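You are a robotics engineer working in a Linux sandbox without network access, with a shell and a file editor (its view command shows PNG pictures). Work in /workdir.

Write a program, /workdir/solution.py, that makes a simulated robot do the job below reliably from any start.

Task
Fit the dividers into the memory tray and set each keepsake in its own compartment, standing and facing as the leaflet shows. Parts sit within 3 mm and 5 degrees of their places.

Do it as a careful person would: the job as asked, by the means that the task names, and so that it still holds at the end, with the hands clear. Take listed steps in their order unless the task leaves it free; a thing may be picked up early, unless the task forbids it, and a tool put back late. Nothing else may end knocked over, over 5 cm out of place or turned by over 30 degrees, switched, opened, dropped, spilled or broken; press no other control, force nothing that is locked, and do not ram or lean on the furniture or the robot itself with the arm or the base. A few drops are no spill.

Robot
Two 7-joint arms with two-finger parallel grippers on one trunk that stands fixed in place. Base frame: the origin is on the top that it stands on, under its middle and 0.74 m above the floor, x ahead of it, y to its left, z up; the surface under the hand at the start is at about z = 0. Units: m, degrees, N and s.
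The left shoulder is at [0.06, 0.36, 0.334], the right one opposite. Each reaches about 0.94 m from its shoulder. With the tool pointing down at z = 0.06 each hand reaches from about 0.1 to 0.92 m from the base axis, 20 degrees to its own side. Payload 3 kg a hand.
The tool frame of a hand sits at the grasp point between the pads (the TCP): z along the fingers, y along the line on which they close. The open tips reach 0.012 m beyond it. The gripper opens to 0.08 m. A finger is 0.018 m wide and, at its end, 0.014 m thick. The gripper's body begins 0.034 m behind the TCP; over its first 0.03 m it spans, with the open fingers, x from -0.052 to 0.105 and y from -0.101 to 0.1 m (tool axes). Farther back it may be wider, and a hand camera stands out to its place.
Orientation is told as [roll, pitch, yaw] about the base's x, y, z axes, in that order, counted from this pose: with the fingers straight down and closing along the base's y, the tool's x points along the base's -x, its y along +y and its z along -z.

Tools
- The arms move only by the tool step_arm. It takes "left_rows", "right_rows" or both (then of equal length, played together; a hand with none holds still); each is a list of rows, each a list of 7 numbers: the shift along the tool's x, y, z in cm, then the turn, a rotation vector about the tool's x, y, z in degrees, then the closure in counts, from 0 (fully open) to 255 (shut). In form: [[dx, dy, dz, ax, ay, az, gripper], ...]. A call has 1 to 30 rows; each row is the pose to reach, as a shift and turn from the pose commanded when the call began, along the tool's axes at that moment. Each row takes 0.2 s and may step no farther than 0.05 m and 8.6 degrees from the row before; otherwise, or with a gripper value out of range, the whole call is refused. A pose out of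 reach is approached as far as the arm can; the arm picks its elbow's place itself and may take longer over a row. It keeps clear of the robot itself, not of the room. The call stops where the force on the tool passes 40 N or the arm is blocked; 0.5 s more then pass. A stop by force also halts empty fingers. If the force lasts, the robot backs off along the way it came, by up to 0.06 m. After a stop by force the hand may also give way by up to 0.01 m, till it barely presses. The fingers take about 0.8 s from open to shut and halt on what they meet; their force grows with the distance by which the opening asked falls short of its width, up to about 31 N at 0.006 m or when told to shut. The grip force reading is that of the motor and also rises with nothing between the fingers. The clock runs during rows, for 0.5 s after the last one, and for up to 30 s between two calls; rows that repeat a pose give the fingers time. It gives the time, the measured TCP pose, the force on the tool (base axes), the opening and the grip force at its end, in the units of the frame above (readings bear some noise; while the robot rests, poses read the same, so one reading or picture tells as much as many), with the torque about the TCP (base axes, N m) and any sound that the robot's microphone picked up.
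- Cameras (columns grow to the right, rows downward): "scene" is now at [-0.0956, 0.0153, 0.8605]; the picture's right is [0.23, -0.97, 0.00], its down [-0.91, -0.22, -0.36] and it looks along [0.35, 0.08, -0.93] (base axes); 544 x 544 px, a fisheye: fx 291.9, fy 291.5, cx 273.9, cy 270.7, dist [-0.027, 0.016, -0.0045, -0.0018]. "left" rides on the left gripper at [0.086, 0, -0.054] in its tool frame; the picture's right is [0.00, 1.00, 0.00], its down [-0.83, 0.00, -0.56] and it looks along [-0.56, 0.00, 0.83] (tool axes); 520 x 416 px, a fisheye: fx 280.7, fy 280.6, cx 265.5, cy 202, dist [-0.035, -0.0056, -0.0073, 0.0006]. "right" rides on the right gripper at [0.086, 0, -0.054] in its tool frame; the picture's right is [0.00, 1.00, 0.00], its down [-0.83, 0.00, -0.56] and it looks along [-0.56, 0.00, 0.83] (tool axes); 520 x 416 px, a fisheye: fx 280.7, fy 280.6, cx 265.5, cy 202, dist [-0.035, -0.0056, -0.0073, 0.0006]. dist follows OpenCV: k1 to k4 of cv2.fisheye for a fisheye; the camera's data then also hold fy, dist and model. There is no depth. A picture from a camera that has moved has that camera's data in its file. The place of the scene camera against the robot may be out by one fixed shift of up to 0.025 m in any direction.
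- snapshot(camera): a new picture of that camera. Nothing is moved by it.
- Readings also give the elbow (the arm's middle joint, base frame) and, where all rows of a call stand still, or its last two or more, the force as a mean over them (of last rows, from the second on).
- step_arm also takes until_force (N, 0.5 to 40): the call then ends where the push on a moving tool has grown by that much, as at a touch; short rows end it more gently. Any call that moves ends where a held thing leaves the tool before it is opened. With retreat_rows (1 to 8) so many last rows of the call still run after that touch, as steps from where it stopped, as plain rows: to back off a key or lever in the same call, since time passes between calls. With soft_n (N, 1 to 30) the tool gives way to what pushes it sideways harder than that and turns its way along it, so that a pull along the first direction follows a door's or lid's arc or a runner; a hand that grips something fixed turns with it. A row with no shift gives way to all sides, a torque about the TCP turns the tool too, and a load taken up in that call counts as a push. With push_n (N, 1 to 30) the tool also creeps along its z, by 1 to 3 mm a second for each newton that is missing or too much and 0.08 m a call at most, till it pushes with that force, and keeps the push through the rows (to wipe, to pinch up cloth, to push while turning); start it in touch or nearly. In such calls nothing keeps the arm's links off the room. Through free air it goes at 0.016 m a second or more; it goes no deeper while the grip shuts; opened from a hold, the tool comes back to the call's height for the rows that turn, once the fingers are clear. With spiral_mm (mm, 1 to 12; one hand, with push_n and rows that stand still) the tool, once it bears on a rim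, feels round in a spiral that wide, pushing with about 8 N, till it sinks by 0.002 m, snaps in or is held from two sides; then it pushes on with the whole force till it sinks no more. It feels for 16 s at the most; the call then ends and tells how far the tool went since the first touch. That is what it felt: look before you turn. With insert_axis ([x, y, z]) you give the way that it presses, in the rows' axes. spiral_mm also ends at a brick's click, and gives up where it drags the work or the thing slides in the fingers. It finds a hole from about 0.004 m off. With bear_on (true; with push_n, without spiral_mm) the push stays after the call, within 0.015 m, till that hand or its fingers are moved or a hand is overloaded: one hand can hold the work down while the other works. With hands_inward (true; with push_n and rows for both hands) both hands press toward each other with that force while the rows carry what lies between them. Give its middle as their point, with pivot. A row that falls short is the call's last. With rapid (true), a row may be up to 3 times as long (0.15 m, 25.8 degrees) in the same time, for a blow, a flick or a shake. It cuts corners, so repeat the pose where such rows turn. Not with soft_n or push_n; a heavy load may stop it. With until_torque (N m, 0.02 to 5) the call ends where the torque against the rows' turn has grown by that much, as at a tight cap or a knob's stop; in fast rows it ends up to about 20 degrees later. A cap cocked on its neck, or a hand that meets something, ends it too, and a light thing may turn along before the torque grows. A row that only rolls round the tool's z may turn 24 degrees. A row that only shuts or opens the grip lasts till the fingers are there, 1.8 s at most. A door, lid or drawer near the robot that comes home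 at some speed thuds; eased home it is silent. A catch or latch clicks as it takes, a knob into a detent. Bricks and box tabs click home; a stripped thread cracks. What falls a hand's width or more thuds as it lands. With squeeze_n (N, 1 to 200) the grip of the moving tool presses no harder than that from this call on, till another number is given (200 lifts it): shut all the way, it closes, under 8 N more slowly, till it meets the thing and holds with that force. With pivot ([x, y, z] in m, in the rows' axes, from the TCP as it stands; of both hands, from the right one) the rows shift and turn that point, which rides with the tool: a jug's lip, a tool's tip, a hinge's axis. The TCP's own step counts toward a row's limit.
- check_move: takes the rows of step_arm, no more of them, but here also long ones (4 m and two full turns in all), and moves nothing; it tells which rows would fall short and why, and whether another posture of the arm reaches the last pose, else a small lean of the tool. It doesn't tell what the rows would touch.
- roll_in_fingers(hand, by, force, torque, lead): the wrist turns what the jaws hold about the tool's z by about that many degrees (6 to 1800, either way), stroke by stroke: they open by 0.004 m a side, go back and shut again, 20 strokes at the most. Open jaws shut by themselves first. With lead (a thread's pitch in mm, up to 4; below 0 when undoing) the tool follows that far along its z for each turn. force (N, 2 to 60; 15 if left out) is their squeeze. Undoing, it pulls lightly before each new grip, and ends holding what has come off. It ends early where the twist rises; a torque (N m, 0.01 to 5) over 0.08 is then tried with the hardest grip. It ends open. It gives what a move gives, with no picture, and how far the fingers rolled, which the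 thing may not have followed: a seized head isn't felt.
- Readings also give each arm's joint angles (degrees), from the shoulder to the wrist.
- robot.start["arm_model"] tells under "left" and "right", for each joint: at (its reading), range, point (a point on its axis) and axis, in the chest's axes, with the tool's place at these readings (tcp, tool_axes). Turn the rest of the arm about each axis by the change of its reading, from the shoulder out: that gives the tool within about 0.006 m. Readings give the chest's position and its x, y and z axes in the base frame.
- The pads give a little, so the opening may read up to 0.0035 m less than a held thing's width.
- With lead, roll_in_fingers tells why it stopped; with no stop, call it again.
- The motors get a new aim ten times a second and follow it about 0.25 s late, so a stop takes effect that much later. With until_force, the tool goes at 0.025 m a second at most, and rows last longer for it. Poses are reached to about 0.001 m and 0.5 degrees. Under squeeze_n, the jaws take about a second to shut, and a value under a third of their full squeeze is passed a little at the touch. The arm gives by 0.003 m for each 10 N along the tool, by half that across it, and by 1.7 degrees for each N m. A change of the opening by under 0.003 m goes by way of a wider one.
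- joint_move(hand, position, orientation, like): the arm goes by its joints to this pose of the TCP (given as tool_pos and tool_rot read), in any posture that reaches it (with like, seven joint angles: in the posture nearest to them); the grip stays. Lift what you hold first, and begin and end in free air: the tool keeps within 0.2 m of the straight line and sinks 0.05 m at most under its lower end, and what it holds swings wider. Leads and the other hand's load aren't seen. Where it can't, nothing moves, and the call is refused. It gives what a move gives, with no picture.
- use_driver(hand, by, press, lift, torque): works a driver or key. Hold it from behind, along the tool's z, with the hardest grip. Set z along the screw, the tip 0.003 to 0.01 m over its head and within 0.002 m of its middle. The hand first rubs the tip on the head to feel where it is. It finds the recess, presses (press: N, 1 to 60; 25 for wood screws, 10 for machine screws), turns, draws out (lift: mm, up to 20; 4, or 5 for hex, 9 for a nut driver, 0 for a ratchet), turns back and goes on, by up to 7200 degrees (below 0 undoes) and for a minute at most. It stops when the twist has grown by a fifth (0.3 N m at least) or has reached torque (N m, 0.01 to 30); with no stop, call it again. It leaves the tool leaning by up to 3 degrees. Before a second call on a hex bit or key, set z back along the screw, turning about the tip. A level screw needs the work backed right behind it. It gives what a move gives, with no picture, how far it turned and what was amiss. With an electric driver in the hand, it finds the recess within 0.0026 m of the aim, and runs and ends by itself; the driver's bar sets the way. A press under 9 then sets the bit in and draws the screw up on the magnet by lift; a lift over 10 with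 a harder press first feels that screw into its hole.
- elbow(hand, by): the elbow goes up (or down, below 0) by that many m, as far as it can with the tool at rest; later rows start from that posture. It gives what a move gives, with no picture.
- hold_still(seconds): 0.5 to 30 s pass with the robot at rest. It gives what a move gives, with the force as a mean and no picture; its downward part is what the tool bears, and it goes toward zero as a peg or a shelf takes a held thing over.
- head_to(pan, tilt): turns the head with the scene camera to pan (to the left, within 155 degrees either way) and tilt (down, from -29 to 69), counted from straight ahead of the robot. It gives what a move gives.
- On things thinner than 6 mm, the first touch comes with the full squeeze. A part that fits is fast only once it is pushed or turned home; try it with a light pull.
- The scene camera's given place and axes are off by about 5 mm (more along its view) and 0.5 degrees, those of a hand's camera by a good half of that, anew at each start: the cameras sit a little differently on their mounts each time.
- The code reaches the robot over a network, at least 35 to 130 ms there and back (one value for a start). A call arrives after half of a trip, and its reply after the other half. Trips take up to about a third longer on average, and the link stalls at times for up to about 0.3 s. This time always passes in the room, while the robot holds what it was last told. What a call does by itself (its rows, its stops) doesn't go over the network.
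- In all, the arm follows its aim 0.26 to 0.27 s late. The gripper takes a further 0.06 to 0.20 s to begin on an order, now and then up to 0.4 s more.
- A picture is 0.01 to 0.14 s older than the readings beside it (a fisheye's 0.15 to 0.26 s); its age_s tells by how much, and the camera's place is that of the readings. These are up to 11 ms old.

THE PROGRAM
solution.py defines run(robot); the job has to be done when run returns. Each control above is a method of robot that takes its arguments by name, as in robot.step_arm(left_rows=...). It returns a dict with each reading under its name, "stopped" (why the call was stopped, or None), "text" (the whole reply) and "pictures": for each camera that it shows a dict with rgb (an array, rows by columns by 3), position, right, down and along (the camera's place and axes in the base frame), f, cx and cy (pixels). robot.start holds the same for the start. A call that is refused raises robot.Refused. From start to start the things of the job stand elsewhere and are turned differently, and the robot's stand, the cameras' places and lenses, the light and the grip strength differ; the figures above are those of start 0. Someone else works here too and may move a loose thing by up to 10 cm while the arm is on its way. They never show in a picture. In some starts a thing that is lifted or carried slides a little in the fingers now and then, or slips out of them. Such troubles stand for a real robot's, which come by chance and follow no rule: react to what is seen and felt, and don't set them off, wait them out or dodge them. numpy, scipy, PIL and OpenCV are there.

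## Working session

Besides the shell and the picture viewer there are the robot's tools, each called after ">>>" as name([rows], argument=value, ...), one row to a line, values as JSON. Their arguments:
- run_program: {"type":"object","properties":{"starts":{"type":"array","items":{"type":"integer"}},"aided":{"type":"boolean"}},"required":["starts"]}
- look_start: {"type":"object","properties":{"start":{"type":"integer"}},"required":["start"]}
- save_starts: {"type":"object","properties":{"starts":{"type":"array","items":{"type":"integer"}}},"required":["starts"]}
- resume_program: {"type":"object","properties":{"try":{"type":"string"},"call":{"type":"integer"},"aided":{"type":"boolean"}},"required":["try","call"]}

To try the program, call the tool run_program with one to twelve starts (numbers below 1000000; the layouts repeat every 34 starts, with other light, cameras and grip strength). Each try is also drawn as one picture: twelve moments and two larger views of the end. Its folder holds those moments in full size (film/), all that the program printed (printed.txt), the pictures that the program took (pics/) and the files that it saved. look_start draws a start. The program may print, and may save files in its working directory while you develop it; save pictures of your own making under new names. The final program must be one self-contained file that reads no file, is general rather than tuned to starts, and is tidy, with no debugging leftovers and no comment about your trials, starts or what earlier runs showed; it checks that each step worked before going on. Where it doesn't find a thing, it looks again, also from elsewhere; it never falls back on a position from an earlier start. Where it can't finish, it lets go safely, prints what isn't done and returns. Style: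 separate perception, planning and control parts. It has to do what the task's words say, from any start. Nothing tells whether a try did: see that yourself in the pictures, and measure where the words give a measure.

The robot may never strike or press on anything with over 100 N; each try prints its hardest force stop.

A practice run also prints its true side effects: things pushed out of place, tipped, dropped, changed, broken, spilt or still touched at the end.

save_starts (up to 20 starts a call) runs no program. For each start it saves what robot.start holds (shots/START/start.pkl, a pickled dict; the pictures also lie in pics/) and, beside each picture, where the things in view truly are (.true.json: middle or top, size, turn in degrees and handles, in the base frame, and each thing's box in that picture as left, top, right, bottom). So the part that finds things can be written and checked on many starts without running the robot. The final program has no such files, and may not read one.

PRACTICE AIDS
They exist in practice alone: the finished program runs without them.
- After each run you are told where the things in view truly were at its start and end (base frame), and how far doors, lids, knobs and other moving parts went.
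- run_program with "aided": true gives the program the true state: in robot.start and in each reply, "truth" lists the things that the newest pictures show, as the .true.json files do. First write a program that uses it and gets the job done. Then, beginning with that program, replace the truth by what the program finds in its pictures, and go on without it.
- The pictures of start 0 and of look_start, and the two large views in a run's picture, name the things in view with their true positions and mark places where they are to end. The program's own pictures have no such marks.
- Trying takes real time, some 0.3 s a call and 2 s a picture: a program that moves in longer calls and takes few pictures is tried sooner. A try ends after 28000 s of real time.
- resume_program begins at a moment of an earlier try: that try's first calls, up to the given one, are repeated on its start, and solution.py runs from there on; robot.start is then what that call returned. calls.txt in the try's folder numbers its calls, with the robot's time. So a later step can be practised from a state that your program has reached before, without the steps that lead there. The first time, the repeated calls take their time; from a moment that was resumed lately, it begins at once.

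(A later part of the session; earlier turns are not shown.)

```bash
cd /workdir && cat src/f_task.py
```

```text
# ======================================================================================
# The job
# ======================================================================================

ALL_ROUND = range(-180, 180, 30)
TRIES = 12   # moves that may be spent on one part


class Lookout:
    """Finds and measures things, by looking from wherever it takes."""

    def __init__(self, pilot):
        self.pilot, self.scene = pilot, pilot.scene

    def calibrate(self, hand):
        """Measures the tray and the mount of the hand's camera from several sides; tells whether that worked."""
        tray = self.scene.tray
        self.pilot.cameras[hand] = Camera()
        views = [self.pilot.view_of(apply(tray.pose, np.array([x, y, RIM]) * MM), 0.24,
                                    range(heading - 60, heading + 61, 20), [hand], [lean])
                 for x, y, heading, lean in ((60, 45, -70, 0), (-60, 45, 0, -25), (-60, -45, 70, 0), (60, -45, 0, 0))]
        views = [view for view in views if view]
        return len(views) > 1 and self.scene.align_hand(views)

    def take_stock(self):
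        """Finds what is on the table, and brings the three cameras to agree."""
        scene = self.scene
        self.pilot.arms.call("head_to", pan=0, tilt=69)
        for _ in range(3):
            scene.find_furniture(self.pilot.overview())
            if all([self.calibrate(hand) for hand in HANDS]):
                break
        view, measured = self.pilot.overview(), scene.tray.pose
        scene.align_head(view)
        scene.find_furniture(view)
        scene.tray.pose = measured
        scene.find_dividers(view)
        scene.survey(view)
        self.search(scene.loose(), None)

    def _view_near(self, point):
        """A view of a point; where the hands have no room for that, of one beside it."""
        beside = point + 0.07 * unit(WORK_CENTRE - point)
        return (self.pilot.view_of(point, 0.26, ALL_ROUND, HANDS, (0, 25))
                or self.pilot.view_of(beside, 0.26, ALL_ROUND, HANDS, (0, 25)))

    def _views(self, point):
        """Views of a point, then from the head, then from the hands wherever the head can't see."""
        if point is not None:
            yield self._view_near(point)
        view = self.pilot.overview()
        yield view
        unseen = self.scene.bare_points()
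        unseen = unseen[~self.scene.in_sight(view, unseen)]
        while len(unseen):
            crowds = (distances(unseen, unseen) < 0.1).sum(axis=1)
            point = unseen[np.argmax(crowds * np.exp(-np.linalg.norm(unseen - WORK_CENTRE, axis=1) / 0.3))]
            view = self._view_near(point)
            yield view
            unseen = unseen[(np.linalg.norm(unseen - point, axis=1) > 0.05)
                            & (view is None or ~self.scene.in_sight(view, unseen))]

    def search(self, keepsakes, point):
        """Looks about till all these keepsakes are found."""
        views = filter(None, self._views(point))
        while any(part.pose is None for part in keepsakes) and (view := next(views, None)):
            self.scene.survey(view)

    def find(self, part):
        missed = self.scene.missed[part]
        if not part.is_divider:
            self.search([part], missed[-1][:3, 3] * [1, 1, 0] if missed else None)
        elif self.scene.holder.covers(missed[-1][:3, 3]):
            part.pose = missed[-1]
            self.scene.track(self.pilot.overview(), self.scene.holder)
        if part.pose is None:
            raise Stuck("it is nowhere to be seen")

    def sight_ends(self, divider):
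        """Measures a divider from the side, where both of its ends show."""
        centre, heading = apply(divider.pose, divider.solid.centre), yaw_of(divider.pose)
        for askew in ((-20, 0, 20), (-40, 40)):
            view = self.pilot.view_of(centre, 0.22, [heading + side + more for side in (-90, 90) for more in askew],
                                      HANDS, (0, 25))
            if view and self.scene.confirm(view, divider, 0.015):
                return
        self.scene.lose(divider)
        raise Setback("it isn't where it was")

    def inspect(self, part, hand=None):
        """Measures a part in its place: from where a hand is, if that will do, else from other sides."""
        centre, heading = apply(part.pose, part.solid.centre), yaw_of(part.pose)
        if part.is_divider:
            stations = [(0.24, heading + np.array([0, 15, 180, 195]) + more, HANDS, [0]) for more in (40, -55, 60)]
        else:
            stations = [(0.15, range(more, 360, 90), HANDS, [lean]) for more, lean in ((0, 20), (30, 0), (60, 10))]
        for station in [None] * (hand is not None and not part.is_divider) + stations:
            view = self.pilot.view_of(centre, *station) if station else self.pilot.look(hand)
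            if view and not self.scene.follow_tray(view):
                raise TrayMoved("the tray isn't where it was")
            if view and self.scene.examine(view, part):
                return
        self.scene.lose(part)
        raise Setback("it can't be made out in its place")


class Fitter:
    """Carries out one transfer: picks the part up, and sets it down or fits it."""

    def __init__(self, pilot, move):
        self.pilot, self.arms, self.scene, self.planner = pilot, pilot.arms, pilot.scene, pilot.planner
        self.move, self.part, self.hand = move, move.part, move.hand

    def carry_out(self):
        frame = self._grip()
        try:
            self._deliver(frame)
        except Slipped:
            self.part.pose = self.arms.tool(self.hand) @ inverse(self.move.hold)
            self.scene.lose(self.part)
            raise

    def _note_hold(self, frame):
        """Notes how the part, just gripped at this pose, sits in the fingers."""
        raise NotImplementedError

    def _seat(self):
        """Brings the part from the hover to its place in the tray, and gives that place."""
        raise NotImplementedError

    def _aim_at_part(self, reach):
        """Looks at the part; gives its pose if it lies about as planned."""
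        part, planned = self.part, self.move.pick.frame
        if not self.scene.confirm(self.pilot.look(self.hand), part, reach):
            self.scene.lose(part)
            raise Setback("it isn't where it was")
        frame = part.turned_like(part.pose, planned)
        distance, angle = difference(frame, planned)
        if distance > 0.025 or angle > 25:
            raise Setback("it lies otherwise than was thought")
        return frame

    def _check_reach(self, tool):
        if not self.arms.can_reach(self.hand, tool):
            self.planner.refused.append((self.hand, tool))
            raise Setback("the arm can't reach there")

    def _look_at_tray(self, held):
        """Measures the tray, past the part that is held at this pose in the tool's frame; gives the view."""
        view = self.pilot.look(self.hand)
        if not self.scene.follow_tray(view, (self.part.solid, view.tool @ held)):
            raise TrayMoved("the tray isn't where it was")
        return view

    def _grip(self):
        """Takes hold of the part where it lies, and gives its pose."""
        move, part, hand, arms = self.move, self.part, self.hand, self.arms
        arms.preset(hand, move.pick.opening)
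        self.pilot.go(hand, move.pick.joints, move.pick.hover)
        frame = self._aim_at_part(0.025)
        height = self.planner.gate_height(part, frame, move.hold)
        self._check_reach(frame @ move.hold)
        arms.glide(hand, raised(frame @ move.hold, height))
        frame = self._aim_at_part(0.004)
        tool = frame @ move.hold
        arms.settle(hand, raised(tool, height))
        if arms.feel(hand, tool, 0.005, 5):
            self.planner.refused.append((hand, tool))
            raise Setback("the fingers met something on the way down")
        if not arms.grip(hand, move.grip.width * MM, load_of(part.solid, inverse(move.hold))):
            print("  width", arms.opening(hand), move.grip.width)  # dbg
            arms.release(hand, move.pick.opening)
            raise Setback("the fingers didn't close on it")
        print("  gripped", arms.opening(hand), round(move.grip.width, 1), ((inverse(tool) @ arms.tool(hand))[:3, 3] * 1000).round(1))  # dbg
        if move.final:
            self._note_hold(frame)
        part.pose = None
        return frame

    def _gripped_pose(self, frame):
        """The part's pose now that the pads have drawn it to their middle."""
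        centred = self.arms.tool(self.hand) @ inverse(self.move.hold)
        pads = turn("z", self.move.grip.angle)[:, 0]
        centred = centred @ pose((inverse(centred) @ frame)[:3, 3] @ pads * pads)
        return raised(centred, frame[2, 3] - centred[2, 3])

    def _deliver(self, frame):
        """Takes the part to its stop; failing that to another, and in the end down to what is under it."""
        hand, arms = self.hand, self.arms
        for attempt in range(5):
            try:
                if attempt == 0:
                    self._leave(frame, self.move.pick)
                self.pilot.go(hand, self.move.place.joints, self.move.place.hover)
                seat = self._seat() if self.move.final else self._set_down(self.move.place.frame)
                break
            except Slipped:
                raise
            except Setback as setback:
                print(f"{self.part.name}: {setback}")
                self.pilot.rise(hand)
                if isinstance(setback, TrayMoved):
                    self.scene.track(self.pilot.overview(), self.scene.tray)
                self.move = self.planner.redirect(self.move, self.move.final and attempt < 2)
        else:
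            below = arms.tool(hand) @ inverse(self.move.hold)
            self.part.pose = self._set_down(raised(below, -below[2, 3]))
            arms.release(hand, self.move.pick.opening)
            raise Setback("there is no way to take it anywhere")
        arms.release(hand, max(self.move.place.opening, arms.opening(hand) + 2 * RELEASE_GAP))
        self.part.pose = seat
        self._leave(seat, self.move.place)

    def _leave(self, frame, stop):
        """Goes straight up from the part's pose, and on to the hover."""
        height = self.planner.gate_height(self.part, frame, self.move.hold)
        if self.arms.move(self.hand, raised(self.arms.aim[self.hand], height), 0.005):
            raise Bumped("the hand was stopped on its way up")
        self.arms.glide(self.hand, stop.hover)

    def _set_down(self, frame):
        """Lowers the part toward a pose till it stands."""
        tool = frame @ self.move.hold
        self.arms.glide(self.hand, raised(tool, self.arms.aim[self.hand][2, 3] - tool[2, 3]))
        if not self.arms.feel(self.hand, raised(tool, 0.012), 0.004, 4):
            self.arms.feel(self.hand, raised(tool, -0.002), 0.0015, 3)
        return frame


class KeepsakeFitter(Fitter):
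    """Sets a keepsake in its compartment, by sight."""

    def _note_hold(self, frame):
        self.held = Held(self.pilot.look(self.hand), self.part.solid, self._gripped_pose(frame),
                         self.scene.solids(self.part))

    def _sight(self):
        """Measures the keepsake in the fingers and the tray under it; gives the pose that it is to take."""
        view = self._look_at_tray(self.held.pose)
        if not self.held.measure(view, self.scene.solids()):
            raise Setback("it can't be made out in the fingers")
        return self.part.turned_like(self.scene.target(self.part), view.tool @ self.held.pose)

    def _seat(self):
        hand, arms = self.hand, self.arms
        tool = self._sight() @ inverse(self.held.pose)
        self._check_reach(raised(tool, self.move.place.lift))
        arms.glide(hand, raised(tool, (DEPTH + 8) * MM))
        for _ in range(2):
            seat = self._sight()
            tool = seat @ inverse(self.held.pose)
            lift, _ = self.planner.release_lift(self.part, tool, self.move.place.opening)
            if lift is None:
                raise Setback("there is no room to let go")
            over = raised(tool, max(lift, 0.004))
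            if arms.feel(hand, over, 0.004, 5):
                raise Setback("it met something on the way down")
            arms.trim(hand, over, self.held.pose[:3, 3])
        if lift < 0.004:
            arms.move(hand, raised(tool, lift or -0.002), 0.001, until_force=4)
        print("  down", round(lift, 4), ((inverse(seat) @ arms.tool(hand) @ self.held.pose)[:3, 3] * 1000).round(1))  # dbg
        return seat


class DividerFitter(Fitter):
    """Fits a divider into its slots, by touch: their play is less than the hand's precision.

    Heights are those of the divider's lower edge over the tray's floor, in mm.
    """

    LEAD = 12      # so much lower is the end that goes in first
    BEARING = 0.13   # N m; with more torque on the tool, an end of the divider rests on something

    def _aim_at_part(self, reach):
        """From above its ends don't show, so its place along its length stays as it was seen from the side."""
        planned = self.move.pick.frame
        error = inverse(planned) @ super()._aim_at_part(0.004)
        if abs(error[1, 3]) > 0.003 or abs(yaw_of(error)) > 2:
            raise Setback("it lies otherwise than was thought")
        self.part.pose = planned @ flat_pose(0, error[1, 3], yaw_of(error))
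        return self.part.pose

    def _note_hold(self, frame):
        self.held = inverse(self.arms.tool(self.hand)) @ self._gripped_pose(frame)

    def _tool(self, heights, along=0.0, asides=(0.0, 0.0)):
        """The pose of the tool that has the two ends at these heights, and so far along and aside."""
        half = self.part.solid.high[0] / MM
        ends = np.column_stack([(along - half, along + half), asides, heights]) * MM
        _, aside, up = np.degrees(unit(ends[1] - ends[0]))
        tilted = pose(ends.mean(axis=0), turn("z", aside) @ turn("y", -up))
        return self.scene.target(self.part) @ tilted @ inverse(self.held)

    def _height(self):
        """The height of the divider where it is held."""
        under_pads = inverse(self.held)[0, 3], 0, 0
        return apply(self.arms.tool(self.hand) @ self.held, under_pads)[2] / MM - FLOOR

    def _report(self, tag):  # dbg
        seat, half, arms, hand = self.scene.target(self.part), self.part.solid.high[0], self.arms, self.hand  # dbg
        ends = apply(inverse(seat) @ arms.tool(hand) @ self.held, [(-half, 0, 0), (half, 0, 0)]) - [(-half, 0, 0), (half, 0, 0)]  # dbg
        print("  ", tag, (ends * 1000).round(1).ravel(), (np.array(arms.readings[hand + "_force"]) @ seat[:3, :3]).round(1), (arms.torque(hand) @ seat[:3, :3]).round(2))  # dbg

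    def _level(self):
        """Rests the divider on the rim beside its slots, which levels it in the fingers and tells its height."""
        arms, hand, beside = self.arms, self.hand, (7, 7)
        arms.glide(hand, self._tool([DEPTH + 40] * 2, 0, beside))
        if not arms.move(hand, self._tool([DEPTH - 8] * 2, 0, beside), 0.002, until_force=10):
            raise Setback("it doesn't come to rest on the rim")
        self._report("level")  # dbg
        tool = arms.tool(hand)
        level = flat_pose(*tool[:2, 3], yaw_of(tool @ self.held), RIM * MM) @ pose((-inverse(self.held)[0, 3], 0, 0))
        self.held = inverse(tool) @ level

    def _enter(self, end, heights, along):
        """Lowers one end into its slot, wagging it if it rests on the rim; gives the heights reached, or None."""
        arms, hand, moving = self.arms, self.hand, np.array([1 - end, 1.0])
        for wag, descent in ((0, 6.5), (2, 1.5), (3.5, 1.5)):
            shares = np.arange(1, 17 if wag else 7) / (16 if wag else 6)
            asides = wag * np.sin(4 * np.pi * shares) * (1.15 - 0.5 * shares)
            poses = [self._tool(heights - share * descent * moving, along, aside * moving)
                     for share, aside in zip(shares, asides)]
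            stopped = arms.follow(hand, [*poses, poses[-1]], until_force=15)
            self._report(f"end{end} {wag}")  # dbg
            heights = heights - descent * moving
            if not stopped and abs(arms.torque(hand) @ arms.tool(hand)[:3, 1]) < self.BEARING:
                return heights
        return None

    def _press_home(self):
        """Slides the divider down, shaking it where it catches on another; tells whether it got home."""
        arms, hand = self.arms, self.hand
        for shake in (1.5, 2, 2.5, 0):
            arms.move(hand, self._tool((-3, -3)), 0.001, until_force=5)
            self._report("home")  # dbg
            height = self._height()
            if height < 2.5 or not shake:
                return height < 2.5
            angles = np.linspace(0, 2 * np.pi, 25)[1:]
            offsets = shake * np.sin([2 * angles, 3 * angles]) * np.linspace(1, 0.6, len(angles))
            arms.follow(hand, [self._tool([height - 2] * 2, along, (aside, aside)) for along, aside in offsets.T],
                        until_force=15)

    def _insert(self, overlap):
        """One end goes in short of its slot's back and is pushed against it, which brings the other over its slot."""
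        arms, hand = self.arms, self.hand
        heights = np.array([DEPTH + 3.0, DEPTH + 3 + self.LEAD])
        arms.glide(hand, raised(arms.aim[hand], 0.004))
        arms.settle(hand, self._tool(heights, overlap + 0.5), apply(self.held, (-self.part.solid.high[0], 0, 0)))
        self._report("over")  # dbg
        heights = self._enter(0, heights, overlap + 0.5)
        if heights is None:
            return False
        heights = np.array([heights[0] - 1.5, DEPTH + 3])
        arms.glide(hand, self._tool(heights, -overlap))
        self._report("over")  # dbg
        return self._enter(1, heights, -overlap) is not None and self._press_home()

    def _seat(self):
        arms, hand = self.arms, self.hand
        for overlap in (1.5, 2.5, 4):
            tool = self._look_at_tray(self.held).tool
            seat = self.scene.target(self.part)
            self.held = inverse(tool) @ self.part.turned_like(tool @ self.held, seat)
            self._check_reach(self._tool((0, 0)))
            self._level()
            if self._insert(overlap):
                return self.part.turned_like(seat, arms.tool(hand) @ inverse(self.move.hold))
            self._leave(seat, self.move.place)
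        raise Setback("it doesn't find its slots")


class Job:
    """The leaflet's steps, each checked before the next."""

    def __init__(self, robot):
        self.arms, self.scene = Arms(robot), Scene()
        self.planner = Planner(self.scene)
        self.pilot = Pilot(self.arms, self.scene, self.planner)
        self.lookout = Lookout(self.pilot)

    def nudge(self, part):
        """Presses lightly on a keepsake in its compartment and drags it to its place."""
        arms = self.arms
        way = self.planner.nudging(part, {hand: arms.joints(hand) for hand in HANDS})
        if way is None:
            raise Stuck("no hand can get at it")
        hand, hold, stop = way
        print(part.name, "nudge", hand, round(stop.cost, 1))  # dbg
        arms.preset(hand, NUDGE_OPENING)
        self.pilot.go(hand, stop.joints, stop.hover)
        view = self.pilot.look(hand)
        if self.scene.follow_tray(view) and self.scene.examine(view, part) and self.scene.misfit(part) > 0.4:
            frame = part.turned_like(part.pose, stop.frame)
            arms.settle(hand, raised(frame @ hold, 0.005))
            if not arms.feel(hand, raised(frame @ hold, -0.005), 0.0008, 2):
                raise Setback("the fingertips don't feel it")
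            start = arms.aim[hand]
            goal = part.turned_like(self.scene.target(part), frame) @ inverse(frame) @ start
            arms.follow(hand, [start, start, *arms.line(hand, goal, 0.001), goal], push_n=3)
            arms.move(hand, raised(arms.aim[hand], 0.01), 0.003)
            arms.glide(hand, stop.hover)
        return hand

    def advance(self, part):
        """Makes one move toward getting the part into its place; gives the hand that made it."""
        if part.pose is None:
            self.lookout.find(part)
        if part.is_divider:
            self.lookout.sight_ends(part)
        if part.draggable and self.scene.in_compartment(part):
            return self.nudge(part)
        move = self.planner.next_move(part)
        if move is None:
            raise Stuck("no hand can get at it")
        print(move.part.name, move.hand, round(move.cost, 1), move.final, move.grip, round(tilt_of(move.hold @ DOWN)))  # dbg
        (DividerFitter if move.part.is_divider else KeepsakeFitter)(self.pilot, move).carry_out()
        return move.hand

    def recover(self, setback):
        for hand in HANDS:
            self.pilot.rise(hand)
        if isinstance(setback, TrayMoved):
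            self.scene.track(self.pilot.overview(), self.scene.tray)

    def fit(self, part, good_enough):
        """Works on a part till it is seen to sit in its place; with each move it may be a little farther off."""
        part.fitted, hand, losses = False, None, len(self.scene.missed[part])
        for limit in np.linspace(good_enough, 1, TRIES):
            try:
                if self.scene.in_compartment(part):
                    self.lookout.inspect(part, hand)
                    part.fitted = self.scene.misfit(part) < limit
                if part.fitted or limit == 1 or len(self.scene.missed[part]) > losses + 4:
                    break
                hand = self.advance(part)
            except Setback as setback:
                print(f"{part.name}: {setback}")
                self.recover(setback)
                hand = None
                if isinstance(setback, Stuck):
                    break
        self.planner.refused.clear()

    def work(self):
        scene = self.scene
        self.lookout.take_stock()
        dividers = [part for part in scene.parts if part.is_divider]
        keepsakes = [part for part in scene.parts if not part.is_divider]
        for divider in dividers:
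            self.fit(divider, 0.9)
            if not divider.fitted:
                raise Setback("the keepsakes can't go in without the dividers")
            divider.pose = scene.target(divider)
        for good_enough in (0.5, 0.7):   # the second round is a last look at each, and mends what has shifted
            for keepsake in keepsakes:
                self.fit(keepsake, good_enough)

    def finish(self):
        """Takes the hands away, and tells what isn't done."""
        for hand in HANDS:
            try:
                self.pilot.rise(hand)
                self.pilot.park(hand)
            except Setback as setback:
                print(setback)
        self.pilot.look("scene")  # dbg
        undone = [part.name for part in self.scene.parts if not part.fitted]
        print("Not done: " + ", ".join(undone) if undone else "All parts are in their places.")


def run(robot):
    job = Job(robot)
    try:
        job.work()
    except Setback as setback:
        print(f"Stopped: {setback}")
    job.finish()
```

>>> run_program(starts=[73,84,78,94,96,72,70,75,77,80,81,82])

```text
start 73: the program ran to its end; ended at 364 s after 194 calls; force stops 0; side effects: none; picture: runs/023_start73/film.png
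truly, at the start (base frame, m): memory tray middle [0.357, 0.218, 0.017], turned -90.0 degrees; long divider middle [0.45, 0.51, 0.018], turned -91.0 degrees; long divider middle [0.492, 0.509, 0.018], turned -91.0 degrees; short divider middle [0.324, 0.513, 0.018], turned -91.0 degrees; short divider middle [0.366, 0.512, 0.018], turned -91.0 degrees; short divider middle [0.408, 0.511, 0.018], turned -91.0 degrees; beach photo block middle [0.611, 0.024, 0.009], turned 55.0 degrees; yellow star middle [0.457, -0.191, 0.008], turned 61.0 degrees; toy lighthouse middle [0.308, 0.033, 0.023], turned 87.0 degrees; toy boat middle [0.535, 0.003, 0.015], turned 118.0 degrees; brass compass middle [0.232, 0.04, 0.008], turned 38.0 degrees; heart keepsake middle [0.174, 0.313, 0.008], turned -99.0 degrees; toy beach hut middle [0.503, 0.155, 0.017], turned -50.0 degrees; sand bottle middle [0.459, 0.023, 0.021], turned 8.0 degrees; sunset photo block middle [0.021, -0.101, 0.009], turned -141.0 degrees; toy pail middle [0.371, -0.079, 0.014], turned 150.0 degrees
truly, at the end (base frame, m): memory tray middle [0.357, 0.22, 0.017], turned -90.0 degrees; long divider middle [0.388, 0.22, 0.022], turned -90.0 degrees; long divider middle [0.326, 0.22, 0.022], turned 90.0 degrees; short divider middle [0.357, 0.282, 0.022], turned -180.0 degrees; short divider middle [0.386, 0.485, 0.012], turned -91.0 degrees; short divider middle [0.409, 0.511, 0.018], turned -91.0 degrees; beach photo block middle [0.611, 0.024, 0.009], turned 55.0 degrees; yellow star middle [0.457, -0.191, 0.008], turned 61.0 degrees; toy lighthouse middle [0.308, 0.033, 0.023], turned 87.0 degrees; toy boat middle [0.535, 0.003, 0.015], turned 118.0 degrees; brass compass middle [0.232, 0.04, 0.008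], turned 38.0 degrees; heart keepsake middle [0.174, 0.313, 0.008], turned -99.0 degrees; toy beach hut middle [0.503, 0.155, 0.017], turned -50.0 degrees; sand bottle middle [0.459, 0.023, 0.021], turned 8.0 degrees; sunset photo block middle [0.021, -0.101, 0.009], turned -141.0 degrees; toy pail middle [0.371, -0.079, 0.014], turned 150.0 degrees
[194] Not done: short divider, short divider, beach photo, star, lighthouse, boat, compass, heart, beach hut, sand bottle, sunset photo, pail | real 508 {'head_to': 1, 'joint_move': 74, 'snapshot': 35, 'step_arm': 91, 'check_move': 3, 'hold_still': 6}

start 84: the program ran to its end; ended at 1451 s after 896 calls; force stops 0; side effects: none; picture: runs/023_start84/film.png
truly, at the start (base frame, m): memory tray middle [0.286, -0.24, 0.017], turned -90.0 degrees; long divider middle [0.231, 0.073, 0.018], turned -71.0 degrees; long divider middle [0.27, 0.086, 0.018], turned -71.0 degrees; short divider middle [0.111, 0.032, 0.018], turned -71.0 degrees; short divider middle [0.151, 0.046, 0.018], turned -71.0 degrees; short divider middle [0.191, 0.059, 0.018], turned -71.0 degrees; beach photo block middle [0.324, -0.656, 0.009], turned -72.0 degrees; yellow star middle [0.183, -0.517, 0.008], turned 72.0 degrees; toy lighthouse middle [0.359, -0.056, 0.023], turned 65.0 degrees; toy boat middle [0.032, -0.625, 0.015], turned -62.0 degrees; brass compass middle [0.14, -0.444, 0.008], turned 92.0 degrees; heart keepsake middle [0.107, -0.556, 0.008], turned 101.0 degrees; toy beach hut middle [0.118, -0.184, 0.017], turned 113.0 degrees; sand bottle middle [0.226, -0.612, 0.021], turned -61.0 degrees; sunset photo block middle [0.432, -0.388, 0.009], turned -1.0 degrees; toy pail middle [0.362, -0.485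, 0.014], turned -112.0 degrees
truly, at the end (base frame, m): memory tray middle [0.284, -0.236, 0.017], turned -91.0 degrees; long divider middle [0.254, -0.236, 0.022], turned -91.0 degrees; long divider middle [0.316, -0.237, 0.022], turned -91.0 degrees; short divider middle [0.286, -0.174, 0.022], turned 179.0 degrees; short divider middle [0.285, -0.236, 0.022], turned -1.0 degrees; short divider middle [0.284, -0.298, 0.022], turned -1.0 degrees; beach photo block middle [0.348, -0.145, 0.018], turned -91.0 degrees; yellow star middle [0.347, -0.27, 0.018], turned -163.0 degrees; toy lighthouse middle [0.345, -0.331, 0.033], turned 65.0 degrees; toy boat middle [0.06, -0.607, 0.015], turned -78.0 degrees; brass compass middle [0.126, -0.43, 0.008], turned 101.0 degrees; heart keepsake middle [0.283, -0.266, 0.018], turned -92.0 degrees; toy beach hut middle [0.283, -0.33, 0.026], turned 89.0 degrees; sand bottle middle [0.224, -0.143, 0.03], turned 25.0 degrees; sunset photo block middle [0.223, -0.203, 0.018], turned -91.0 degrees; toy pail middle [0.222, -0.267, 0.023], turned -48.0 degrees
[896] Not done: boat, compass | real 1592 {'head_to': 1, 'joint_move': 214, 'snapshot': 190, 'step_arm': 521, 'check_move': 26, 'hold_still': 23}

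start 78: the program ran to its end; ended at 1219 s after 765 calls; force stops 0; side effects: none; picture: runs/023_start78/film.png
truly, at the start (base frame, m): memory tray middle [0.336, -0.09, 0.017], turned -90.0 degrees; long divider middle [0.25, 0.204, 0.018], turned -62.0 degrees; long divider middle [0.287, 0.223, 0.018], turned -62.0 degrees; short divider middle [0.138, 0.145, 0.018], turned -62.0 degrees; short divider middle [0.176, 0.164, 0.018], turned -62.0 degrees; short divider middle [0.213, 0.184, 0.018], turned -62.0 degrees; beach photo block middle [0.14, -0.203, 0.009], turned -163.0 degrees; yellow star middle [0.178, -0.339, 0.008], turned -100.0 degrees; toy lighthouse middle [0.508, -0.011, 0.023], turned 90.0 degrees; toy boat middle [0.337, -0.459, 0.015], turned -133.0 degrees; brass compass middle [0.223, -0.44, 0.008], turned -170.0 degrees; heart keepsake middle [0.296, -0.273, 0.008], turned 7.0 degrees; toy beach hut middle [0.496, -0.262, 0.017], turned 101.0 degrees; sand bottle middle [0.501, -0.131, 0.021], turned -74.0 degrees; sunset photo block middle [0.407, -0.391, 0.009], turned 95.0 degrees; toy pail middle [0.339, -0.551, 0.014], turned -32.0 degrees
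truly, at the end (base frame, m): memory tray middle [0.333, -0.088, 0.017], turned -90.0 degrees; long divider middle [0.302, -0.087, 0.022], turned -90.0 degrees; long divider middle [0.364, -0.088, 0.022], turned -90.0 degrees; short divider middle [0.334, -0.025, 0.022], turned 0.0 degrees; short divider middle [0.333, -0.087, 0.022], turned 0.0 degrees; short divider middle [0.333, -0.149, 0.022], turned 0.0 degrees; beach photo block middle [0.394, 0.006, 0.018], turned -90.0 degrees; yellow star middle [0.178, -0.339, 0.008], turned -100.0 degrees; toy lighthouse middle [0.396, -0.182, 0.033], turned 44.0 degrees; toy boat middle [0.333, 0.005, 0.025], turned 87.0 degrees; brass compass middle [0.333, -0.056, 0.018], turned -90.0 degrees; heart keepsake middle [0.333, -0.12, 0.018], turned -91.0 degrees; toy beach hut middle [0.333, -0.181, 0.026], turned 89.0 degrees; sand bottle middle [0.272, 0.005, 0.03], turned -119.0 degrees; sunset photo block middle [0.271, -0.057, 0.018], turned -90.0 degrees; toy pail middle [0.271, -0.118, 0.023], turned -30.0 degrees
[765] Not done: star | real 1524 {'head_to': 1, 'joint_move': 209, 'snapshot': 204, 'step_arm': 371, 'check_move': 23, 'hold_still': 16}

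start 94: the program ran to its end; ended at 1154 s after 705 calls; force stops 0; side effects: none; picture: runs/023_start94/film.png
truly, at the start (base frame, m): memory tray middle [0.336, 0.01, 0.017], turned -90.0 degrees; long divider middle [0.36, 0.328, 0.018], turned -92.0 degrees; long divider middle [0.402, 0.327, 0.018], turned -92.0 degrees; short divider middle [0.234, 0.332, 0.018], turned -92.0 degrees; short divider middle [0.276, 0.331, 0.018], turned -92.0 degrees; short divider middle [0.318, 0.33, 0.018], turned -92.0 degrees; beach photo block middle [0.371, -0.423, 0.009], turned 95.0 degrees; yellow star middle [0.149, -0.025, 0.008], turned 85.0 degrees; toy lighthouse middle [0.312, -0.166, 0.023], turned 144.0 degrees; toy boat middle [0.554, -0.246, 0.015], turned 133.0 degrees; brass compass middle [0.285, -0.329, 0.008], turned -21.0 degrees; heart keepsake middle [0.48, -0.236, 0.008], turned -50.0 degrees; toy beach hut middle [0.483, -0.035, 0.017], turned 39.0 degrees; sand bottle middle [0.43, -0.176, 0.021], turned 57.0 degrees; sunset photo block middle [0.192, -0.314, 0.009], turned -32.0 degrees; toy pail middle [0.387, -0.341, 0.014], turned -38.0 degrees
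truly, at the end (base frame, m): memory tray middle [0.331, 0.008, 0.017], turned -90.0 degrees; long divider middle [0.3, 0.008, 0.022], turned -90.0 degrees; long divider middle [0.362, 0.008, 0.022], turned -90.0 degrees; short divider middle [0.332, 0.07, 0.022], turned 0.0 degrees; short divider middle [0.331, 0.009, 0.022], turned 0.0 degrees; short divider middle [0.331, -0.054, 0.022], turned 0.0 degrees; beach photo block middle [0.393, 0.101, 0.018], turned -90.0 degrees; yellow star middle [0.392, -0.024, 0.018], turned 126.0 degrees; toy lighthouse middle [0.393, -0.085, 0.033], turned 170.0 degrees; toy boat middle [0.332, 0.101, 0.025], turned -90.0 degrees; brass compass middle [0.332, 0.04, 0.018], turned 0.0 degrees; heart keepsake middle [0.33, -0.022, 0.018], turned -91.0 degrees; toy beach hut middle [0.331, -0.085, 0.026], turned 91.0 degrees; sand bottle middle [0.269, 0.101, 0.03], turned 93.0 degrees; sunset photo block middle [0.269, 0.04, 0.018], turned -90.0 degrees; toy pail middle [0.27, -0.022, 0.023], turned -49.0 degrees
[705] All parts are in their places. | real 1375 {'head_to': 0, 'joint_move': 185, 'snapshot': 178, 'step_arm': 381, 'check_move': 20, 'hold_still': 16}

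start 96: the program ran to its end; ended at 1151 s after 719 calls; force stops 0; side effects: none; picture: runs/023_start96/film.png
truly, at the start (base frame, m): memory tray middle [0.336, 0.11, 0.017], turned -90.0 degrees; long divider middle [0.411, 0.431, 0.018], turned -67.0 degrees; long divider middle [0.449, 0.448, 0.018], turned -67.0 degrees; short divider middle [0.294, 0.383, 0.018], turned -67.0 degrees; short divider middle [0.333, 0.399, 0.018], turned -67.0 degrees; short divider middle [0.372, 0.415, 0.018], turned -67.0 degrees; beach photo block middle [0.463, -0.186, 0.009], turned -58.0 degrees; yellow star middle [0.308, -0.181, 0.008], turned -53.0 degrees; toy lighthouse middle [0.386, -0.244, 0.023], turned 65.0 degrees; toy boat middle [0.101, -0.238, 0.015], turned 120.0 degrees; brass compass middle [0.174, 0.178, 0.008], turned -67.0 degrees; heart keepsake middle [0.314, -0.285, 0.008], turned 165.0 degrees; toy beach hut middle [0.491, 0.014, 0.017], turned 16.0 degrees; sand bottle middle [0.494, 0.201, 0.021], turned -167.0 degrees; sunset photo block middle [0.419, -0.093, 0.009], turned 83.0 degrees; toy pail middle [0.208, -0.183, 0.014], turned 148.0 degrees
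truly, at the end (base frame, m): memory tray middle [0.336, 0.108, 0.017], turned -90.0 degrees; long divider middle [0.367, 0.108, 0.022], turned -90.0 degrees; long divider middle [0.305, 0.108, 0.022], turned -90.0 degrees; short divider middle [0.336, 0.17, 0.022], turned 0.0 degrees; short divider middle [0.336, 0.108, 0.022], turned 0.0 degrees; short divider middle [0.336, 0.046, 0.022], turned 0.0 degrees; beach photo block middle [0.397, 0.202, 0.018], turned -90.0 degrees; yellow star middle [0.396, 0.079, 0.018], turned 53.0 degrees; toy lighthouse middle [0.398, 0.015, 0.033], turned 65.0 degrees; toy boat middle [0.335, 0.202, 0.025], turned -89.0 degrees; brass compass middle [0.336, 0.14, 0.018], turned -90.0 degrees; heart keepsake middle [0.336, 0.078, 0.018], turned -90.0 degrees; toy beach hut middle [0.337, 0.015, 0.026], turned 90.0 degrees; sand bottle middle [0.274, 0.2, 0.03], turned 170.0 degrees; sunset photo block middle [0.274, 0.139, 0.018], turned -90.0 degrees; toy pail middle [0.274, 0.075, 0.023], turned 169.0 degrees
[719] All parts are in their places. | real 1372 {'head_to': 1, 'joint_move': 154, 'snapshot': 186, 'step_arm': 404, 'check_move': 19, 'hold_still': 20}

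start 72: the program ran to its end; ended at 1297 s after 792 calls; force stops 0; side effects: none; picture: runs/023_start72/film.png
truly, at the start (base frame, m): memory tray middle [0.373, 0.21, 0.017], turned 172.0 degrees; long divider middle [0.364, 0.569, 0.018], turned -70.0 degrees; long divider middle [0.403, 0.584, 0.018], turned -70.0 degrees; short divider middle [0.245, 0.526, 0.018], turned -70.0 degrees; short divider middle [0.285, 0.54, 0.018], turned -70.0 degrees; short divider middle [0.324, 0.555, 0.018], turned -70.0 degrees; beach photo block middle [0.32, -0.205, 0.009], turned -130.0 degrees; yellow star middle [0.157, -0.022, 0.008], turned -142.0 degrees; toy lighthouse middle [0.36, -0.137, 0.023], turned 101.0 degrees; toy boat middle [0.287, -0.073, 0.015], turned -32.0 degrees; brass compass middle [0.088, -0.214, 0.008], turned -66.0 degrees; heart keepsake middle [0.471, 0.03, 0.008], turned 41.0 degrees; toy beach hut middle [0.227, 0.029, 0.017], turned 163.0 degrees; sand bottle middle [0.332, -0.007, 0.021], turned -105.0 degrees; sunset photo block middle [0.146, 0.177, 0.009], turned 81.0 degrees; toy pail middle [0.157, -0.195, 0.014], turned 155.0 degrees
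truly, at the end (base frame, m): memory tray middle [0.374, 0.212, 0.017], turned 172.0 degrees; long divider middle [0.369, 0.181, 0.022], turned 172.0 degrees; long divider middle [0.378, 0.243, 0.022], turned -8.0 degrees; short divider middle [0.435, 0.203, 0.022], turned -98.0 degrees; short divider middle [0.374, 0.212, 0.022], turned -98.0 degrees; short divider middle [0.312, 0.221, 0.022], turned 82.0 degrees; beach photo block middle [0.456, 0.138, 0.018], turned 172.0 degrees; yellow star middle [0.334, 0.154, 0.018], turned 172.0 degrees; toy lighthouse middle [0.359, 0.072, 0.012], turned -159.0 degrees; toy boat middle [0.466, 0.2, 0.025], turned -8.0 degrees; brass compass middle [0.405, 0.209, 0.018], turned -99.0 degrees; heart keepsake middle [0.343, 0.217, 0.018], turned 172.0 degrees; toy beach hut middle [0.282, 0.226, 0.026], turned 172.0 degrees; sand bottle middle [0.475, 0.262, 0.03], turned -113.0 degrees; sunset photo block middle [0.414, 0.27, 0.018], turned 172.0 degrees; toy pail middle [0.353, 0.276, 0.023], turned 124.0 degrees
[792] Not done: lighthouse | real 1501 {'head_to': 0, 'joint_move': 261, 'snapshot': 197, 'step_arm': 371, 'check_move': 20, 'hold_still': 13}

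start 70: the program ran to its end; ended at 955 s after 613 calls; force stops 0; side effects: none; picture: runs/023_start70/film.png
truly, at the start (base frame, m): memory tray middle [0.325, 0.185, 0.017], turned -93.0 degrees; long divider middle [0.437, 0.487, 0.018], turned -97.0 degrees; long divider middle [0.479, 0.482, 0.018], turned -97.0 degrees; short divider middle [0.312, 0.502, 0.018], turned -97.0 degrees; short divider middle [0.354, 0.497, 0.018], turned -97.0 degrees; short divider middle [0.395, 0.492, 0.018], turned -97.0 degrees; beach photo block middle [0.507, -0.09, 0.009], turned 149.0 degrees; yellow star middle [0.142, -0.209, 0.008], turned -168.0 degrees; toy lighthouse middle [0.42, -0.047, 0.023], turned 170.0 degrees; toy boat middle [0.141, 0.014, 0.015], turned 62.0 degrees; brass compass middle [0.488, 0.12, 0.008], turned 20.0 degrees; heart keepsake middle [0.391, -0.177, 0.008], turned -170.0 degrees; toy beach hut middle [0.284, 0.009, 0.017], turned -70.0 degrees; sand bottle middle [0.494, 0.057, 0.021], turned 14.0 degrees; sunset photo block middle [0.245, -0.073, 0.009], turned -136.0 degrees; toy pail middle [0.315, -0.061, 0.014], turned 23.0 degrees
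truly, at the end (base frame, m): memory tray middle [0.321, 0.185, 0.017], turned -93.0 degrees; long divider middle [0.29, 0.187, 0.022], turned 87.0 degrees; long divider middle [0.352, 0.183, 0.022], turned 87.0 degrees; short divider middle [0.325, 0.247, 0.022], turned 177.0 degrees; short divider middle [0.321, 0.185, 0.022], turned 177.0 degrees; short divider middle [0.318, 0.123, 0.022], turned 177.0 degrees; beach photo block middle [0.388, 0.274, 0.018], turned -93.0 degrees; yellow star middle [0.382, 0.15, 0.018], turned -165.0 degrees; toy lighthouse middle [0.379, 0.089, 0.033], turned -172.0 degrees; toy boat middle [0.327, 0.278, 0.025], turned 87.0 degrees; brass compass middle [0.322, 0.216, 0.018], turned -3.0 degrees; heart keepsake middle [0.319, 0.154, 0.018], turned -93.0 degrees; toy beach hut middle [0.316, 0.092, 0.026], turned -94.0 degrees; sand bottle middle [0.263, 0.28, 0.03], turned 101.0 degrees; sunset photo block middle [0.26, 0.219, 0.018], turned -93.0 degrees; toy pail middle [0.258, 0.157, 0.023], turned 65.0 degrees
[613] All parts are in their places. | real 1173 {'head_to': 0, 'joint_move': 140, 'snapshot': 157, 'step_arm': 311, 'check_move': 15, 'hold_still': 15}

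start 75: the program ran to its end; ended at 1151 s after 727 calls; force stops 1, the hardest at 40 N; side effects: none; picture: runs/023_start75/film.png
truly, at the start (base frame, m): memory tray middle [0.305, 0.181, 0.017], turned -177.0 degrees; long divider middle [0.4, 0.52, 0.018], turned -67.0 degrees; long divider middle [0.439, 0.536, 0.018], turned -67.0 degrees; short divider middle [0.284, 0.471, 0.018], turned -67.0 degrees; short divider middle [0.322, 0.487, 0.018], turned -67.0 degrees; short divider middle [0.361, 0.503, 0.018], turned -67.0 degrees; beach photo block middle [0.292, -0.337, 0.009], turned 120.0 degrees; yellow star middle [0.405, -0.023, 0.008], turned -91.0 degrees; toy lighthouse middle [0.379, -0.294, 0.023], turned -149.0 degrees; toy boat middle [0.532, 0.028, 0.015], turned -148.0 degrees; brass compass middle [0.532, 0.144, 0.008], turned -122.0 degrees; heart keepsake middle [0.262, 0.014, 0.008], turned 37.0 degrees; toy beach hut middle [0.475, -0.131, 0.017], turned -122.0 degrees; sand bottle middle [0.246, -0.047, 0.021], turned 99.0 degrees; sunset photo block middle [0.181, -0.019, 0.009], turned -36.0 degrees; toy pail middle [0.221, -0.183, 0.014], turned 177.0 degrees
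truly, at the end (base frame, m): memory tray middle [0.303, 0.191, 0.017], turned -179.0 degrees; long divider middle [0.304, 0.159, 0.022], turned 1.0 degrees; long divider middle [0.302, 0.221, 0.022], turned 1.0 degrees; short divider middle [0.365, 0.192, 0.022], turned -89.0 degrees; short divider middle [0.303, 0.191, 0.022], turned -89.0 degrees; short divider middle [0.241, 0.189, 0.022], turned 91.0 degrees; beach photo block middle [0.397, 0.13, 0.018], turned -180.0 degrees; yellow star middle [0.274, 0.13, 0.018], turned -35.0 degrees; toy lighthouse middle [0.212, 0.126, 0.033], turned -79.0 degrees; toy boat middle [0.396, 0.192, 0.025], turned 3.0 degrees; brass compass middle [0.335, 0.191, 0.018], turned -89.0 degrees; heart keepsake middle [0.273, 0.19, 0.018], turned -179.0 degrees; toy beach hut middle [0.209, 0.189, 0.026], turned 1.0 degrees; sand bottle middle [0.394, 0.255, 0.03], turned 102.0 degrees; sunset photo block middle [0.332, 0.252, 0.018], turned -179.0 degrees; toy pail middle [0.27, 0.252, 0.023], turned 108.0 degrees
[727] All parts are in their places. | real 1373 {'head_to': 1, 'joint_move': 172, 'snapshot': 163, 'step_arm': 419, 'check_move': 21, 'hold_still': 22}

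start 77: the program ran to its end; ended at 627 s after 323 calls; force stops 0; side effects: none; picture: runs/023_start77/film.png
truly, at the start (base frame, m): memory tray middle [0.252, 0.116, 0.017], turned -161.0 degrees; long divider middle [0.395, 0.412, 0.018], turned -94.0 degrees; long divider middle [0.437, 0.408, 0.018], turned -94.0 degrees; short divider middle [0.269, 0.421, 0.018], turned -94.0 degrees; short divider middle [0.311, 0.418, 0.018], turned -94.0 degrees; short divider middle [0.353, 0.415, 0.018], turned -94.0 degrees; beach photo block middle [0.102, -0.209, 0.009], turned 172.0 degrees; yellow star middle [0.499, -0.22, 0.008], turned 18.0 degrees; toy lighthouse middle [0.084, -0.095, 0.023], turned 154.0 degrees; toy boat middle [0.326, -0.184, 0.015], turned 53.0 degrees; brass compass middle [0.469, -0.095, 0.008], turned -148.0 degrees; heart keepsake middle [0.232, -0.133, 0.008], turned -90.0 degrees; toy beach hut middle [0.398, -0.097, 0.017], turned 38.0 degrees; sand bottle middle [0.426, -0.296, 0.021], turned -176.0 degrees; sunset photo block middle [0.297, -0.076, 0.009], turned 90.0 degrees; toy pail middle [0.514, -0.021, 0.014], turned 160.0 degrees
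truly, at the end (base frame, m): memory tray middle [0.253, 0.117, 0.017], turned -161.0 degrees; long divider middle [0.243, 0.146, 0.022], turned 20.0 degrees; long divider middle [0.263, 0.087, 0.022], turned -160.0 degrees; short divider middle [0.311, 0.137, 0.022], turned 109.0 degrees; short divider middle [0.311, 0.417, 0.018], turned -95.0 degrees; short divider middle [0.353, 0.415, 0.018], turned -95.0 degrees; beach photo block middle [0.102, -0.209, 0.009], turned 172.0 degrees; yellow star middle [0.499, -0.22, 0.008], turned 18.0 degrees; toy lighthouse middle [0.084, -0.095, 0.023], turned 154.0 degrees; toy boat middle [0.326, -0.184, 0.015], turned 53.0 degrees; brass compass middle [0.469, -0.095, 0.008], turned -148.0 degrees; heart keepsake middle [0.232, -0.133, 0.008], turned -90.0 degrees; toy beach hut middle [0.398, -0.097, 0.017], turned 38.0 degrees; sand bottle middle [0.426, -0.296, 0.021], turned -176.0 degrees; sunset photo block middle [0.297, -0.076, 0.009], turned 90.0 degrees; toy pail middle [0.514, -0.021, 0.014], turned 160.0 degrees
[323] Not done: short divider, short divider, beach photo, star, lighthouse, boat, compass, heart, beach hut, sand bottle, sunset photo, pail | real 774 {'head_to': 0, 'joint_move': 130, 'snapshot': 67, 'step_arm': 117, 'check_move': 7, 'hold_still': 5}

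start 80: the program ran to its end; ended at 1052 s after 689 calls; force stops 0; side effects: none; picture: runs/023_start80/film.png
truly, at the start (base frame, m): memory tray middle [0.383, 0.209, 0.017], turned -7.0 degrees; long divider middle [0.358, 0.519, 0.018], turned -110.0 degrees; long divider middle [0.398, 0.505, 0.018], turned -110.0 degrees; short divider middle [0.239, 0.561, 0.018], turned -110.0 degrees; short divider middle [0.279, 0.547, 0.018], turned -110.0 degrees; short divider middle [0.319, 0.533, 0.018], turned -110.0 degrees; beach photo block middle [0.443, -0.143, 0.009], turned 171.0 degrees; yellow star middle [0.16, -0.082, 0.008], turned -78.0 degrees; toy lighthouse middle [0.369, 0.008, 0.023], turned 1.0 degrees; toy boat middle [0.271, -0.168, 0.015], turned 160.0 degrees; brass compass middle [0.19, 0.261, 0.008], turned -42.0 degrees; heart keepsake middle [0.206, 0.033, 0.008], turned -34.0 degrees; toy beach hut middle [0.55, -0.004, 0.017], turned 23.0 degrees; sand bottle middle [0.194, 0.114, 0.021], turned 30.0 degrees; sunset photo block middle [0.367, -0.083, 0.009], turned 177.0 degrees; toy pail middle [0.042, 0.12, 0.014], turned 69.0 degrees
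truly, at the end (base frame, m): memory tray middle [0.38, 0.209, 0.017], turned -7.0 degrees; long divider middle [0.376, 0.178, 0.022], turned 173.0 degrees; long divider middle [0.384, 0.24, 0.022], turned 173.0 degrees; short divider middle [0.319, 0.217, 0.022], turned 83.0 degrees; short divider middle [0.38, 0.209, 0.022], turned -97.0 degrees; short divider middle [0.441, 0.201, 0.022], turned -97.0 degrees; beach photo block middle [0.296, 0.282, 0.018], turned -7.0 degrees; yellow star middle [0.421, 0.266, 0.018], turned -79.0 degrees; toy lighthouse middle [0.481, 0.26, 0.033], turned -6.0 degrees; toy boat middle [0.288, 0.222, 0.025], turned 173.0 degrees; brass compass middle [0.349, 0.213, 0.018], turned -97.0 degrees; heart keepsake middle [0.41, 0.205, 0.018], turned -8.0 degrees; toy beach hut middle [0.47, 0.197, 0.026], turned -7.0 degrees; sand bottle middle [0.281, 0.159, 0.03], turned 23.0 degrees; sunset photo block middle [0.343, 0.151, 0.018], turned -7.0 degrees; toy pail middle [0.403, 0.143, 0.023], turned 36.0 degrees
[689] All parts are in their places. | real 1302 {'head_to': 0, 'joint_move': 152, 'snapshot': 175, 'step_arm': 369, 'check_move': 20, 'hold_still': 14}

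start 81: the program ran to its end; ended at 955 s after 614 calls; force stops 0; side effects: none; picture: runs/023_start81/film.png
truly, at the start (base frame, m): memory tray middle [0.332, 0.168, 0.017], turned -93.0 degrees; long divider middle [0.356, 0.509, 0.018], turned -111.0 degrees; long divider middle [0.395, 0.494, 0.018], turned -111.0 degrees; short divider middle [0.238, 0.555, 0.018], turned -111.0 degrees; short divider middle [0.278, 0.54, 0.018], turned -111.0 degrees; short divider middle [0.317, 0.524, 0.018], turned -111.0 degrees; beach photo block middle [0.459, -0.06, 0.009], turned -147.0 degrees; yellow star middle [0.289, -0.036, 0.008], turned -145.0 degrees; toy lighthouse middle [0.174, -0.01, 0.023], turned -178.0 degrees; toy boat middle [0.189, -0.17, 0.015], turned 98.0 degrees; brass compass middle [0.38, -0.035, 0.008], turned 13.0 degrees; heart keepsake middle [0.497, 0.266, 0.008], turned 148.0 degrees; toy beach hut middle [0.162, 0.238, 0.017], turned -123.0 degrees; sand bottle middle [0.176, 0.056, 0.021], turned 167.0 degrees; sunset photo block middle [0.398, -0.192, 0.009], turned -156.0 degrees; toy pail middle [0.53, -0.095, 0.014], turned 124.0 degrees
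truly, at the end (base frame, m): memory tray middle [0.328, 0.171, 0.017], turned -93.0 degrees; long divider middle [0.298, 0.172, 0.022], turned 87.0 degrees; long divider middle [0.359, 0.169, 0.022], turned -93.0 degrees; short divider middle [0.331, 0.233, 0.022], turned 177.0 degrees; short divider middle [0.328, 0.171, 0.022], turned 177.0 degrees; short divider middle [0.326, 0.109, 0.022], turned 178.0 degrees; beach photo block middle [0.394, 0.261, 0.018], turned -93.0 degrees; yellow star middle [0.389, 0.135, 0.018], turned -165.0 degrees; toy lighthouse middle [0.386, 0.075, 0.033], turned -136.0 degrees; toy boat middle [0.331, 0.262, 0.025], turned 86.0 degrees; brass compass middle [0.33, 0.202, 0.018], turned -3.0 degrees; heart keepsake middle [0.325, 0.14, 0.018], turned -93.0 degrees; toy beach hut middle [0.324, 0.078, 0.026], turned -92.0 degrees; sand bottle middle [0.271, 0.267, 0.03], turned -151.0 degrees; sunset photo block middle [0.266, 0.204, 0.018], turned -93.0 degrees; toy pail middle [0.266, 0.143, 0.023], turned 165.0 degrees
[614] All parts are in their places. | real 1206 {'head_to': 1, 'joint_move': 146, 'snapshot': 150, 'step_arm': 300, 'check_move': 18, 'hold_still': 11}

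start 82: the program ran to its end; ended at 1001 s after 635 calls; force stops 0; side effects: none; picture: runs/023_start82/film.png
truly, at the start (base frame, m): memory tray middle [0.395, 0.119, 0.017], turned -170.0 degrees; long divider middle [0.413, 0.46, 0.018], turned -78.0 degrees; long divider middle [0.454, 0.469, 0.018], turned -78.0 degrees; short divider middle [0.29, 0.433, 0.018], turned -78.0 degrees; short divider middle [0.331, 0.442, 0.018], turned -78.0 degrees; short divider middle [0.372, 0.451, 0.018], turned -78.0 degrees; beach photo block middle [0.211, -0.123, 0.009], turned -97.0 degrees; yellow star middle [0.194, 0.056, 0.008], turned -86.0 degrees; toy lighthouse middle [0.4, -0.251, 0.023], turned 121.0 degrees; toy boat middle [0.106, 0.018, 0.015], turned -93.0 degrees; brass compass middle [0.373, -0.191, 0.008], turned -65.0 degrees; heart keepsake middle [0.063, -0.068, 0.008], turned -159.0 degrees; toy beach hut middle [0.504, -0.139, 0.017], turned 5.0 degrees; sand bottle middle [0.296, -0.07, 0.021], turned -176.0 degrees; sunset photo block middle [0.432, -0.05, 0.009], turned 127.0 degrees; toy pail middle [0.444, -0.347, 0.014], turned 129.0 degrees
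truly, at the end (base frame, m): memory tray middle [0.395, 0.121, 0.017], turned -170.0 degrees; long divider middle [0.4, 0.09, 0.022], turned -170.0 degrees; long divider middle [0.389, 0.151, 0.022], turned -170.0 degrees; short divider middle [0.456, 0.131, 0.022], turned -80.0 degrees; short divider middle [0.394, 0.12, 0.022], turned -80.0 degrees; short divider middle [0.334, 0.109, 0.022], turned -80.0 degrees; beach photo block middle [0.498, 0.075, 0.018], turned -170.0 degrees; yellow star middle [0.376, 0.055, 0.018], turned -98.0 degrees; toy lighthouse middle [0.315, 0.044, 0.033], turned 83.0 degrees; toy boat middle [0.486, 0.138, 0.025], turned -171.0 degrees; brass compass middle [0.426, 0.126, 0.018], turned -81.0 degrees; heart keepsake middle [0.366, 0.115, 0.018], turned -170.0 degrees; toy beach hut middle [0.303, 0.104, 0.026], turned 10.0 degrees; sand bottle middle [0.475, 0.198, 0.03], turned 172.0 degrees; sunset photo block middle [0.415, 0.189, 0.018], turned -170.0 degrees; toy pail middle [0.353, 0.176, 0.023], turned -157.0 degrees
[635] All parts are in their places. | real 1212 {'head_to': 1, 'joint_move': 154, 'snapshot': 158, 'step_arm': 321, 'check_move': 17, 'hold_still': 15}
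```

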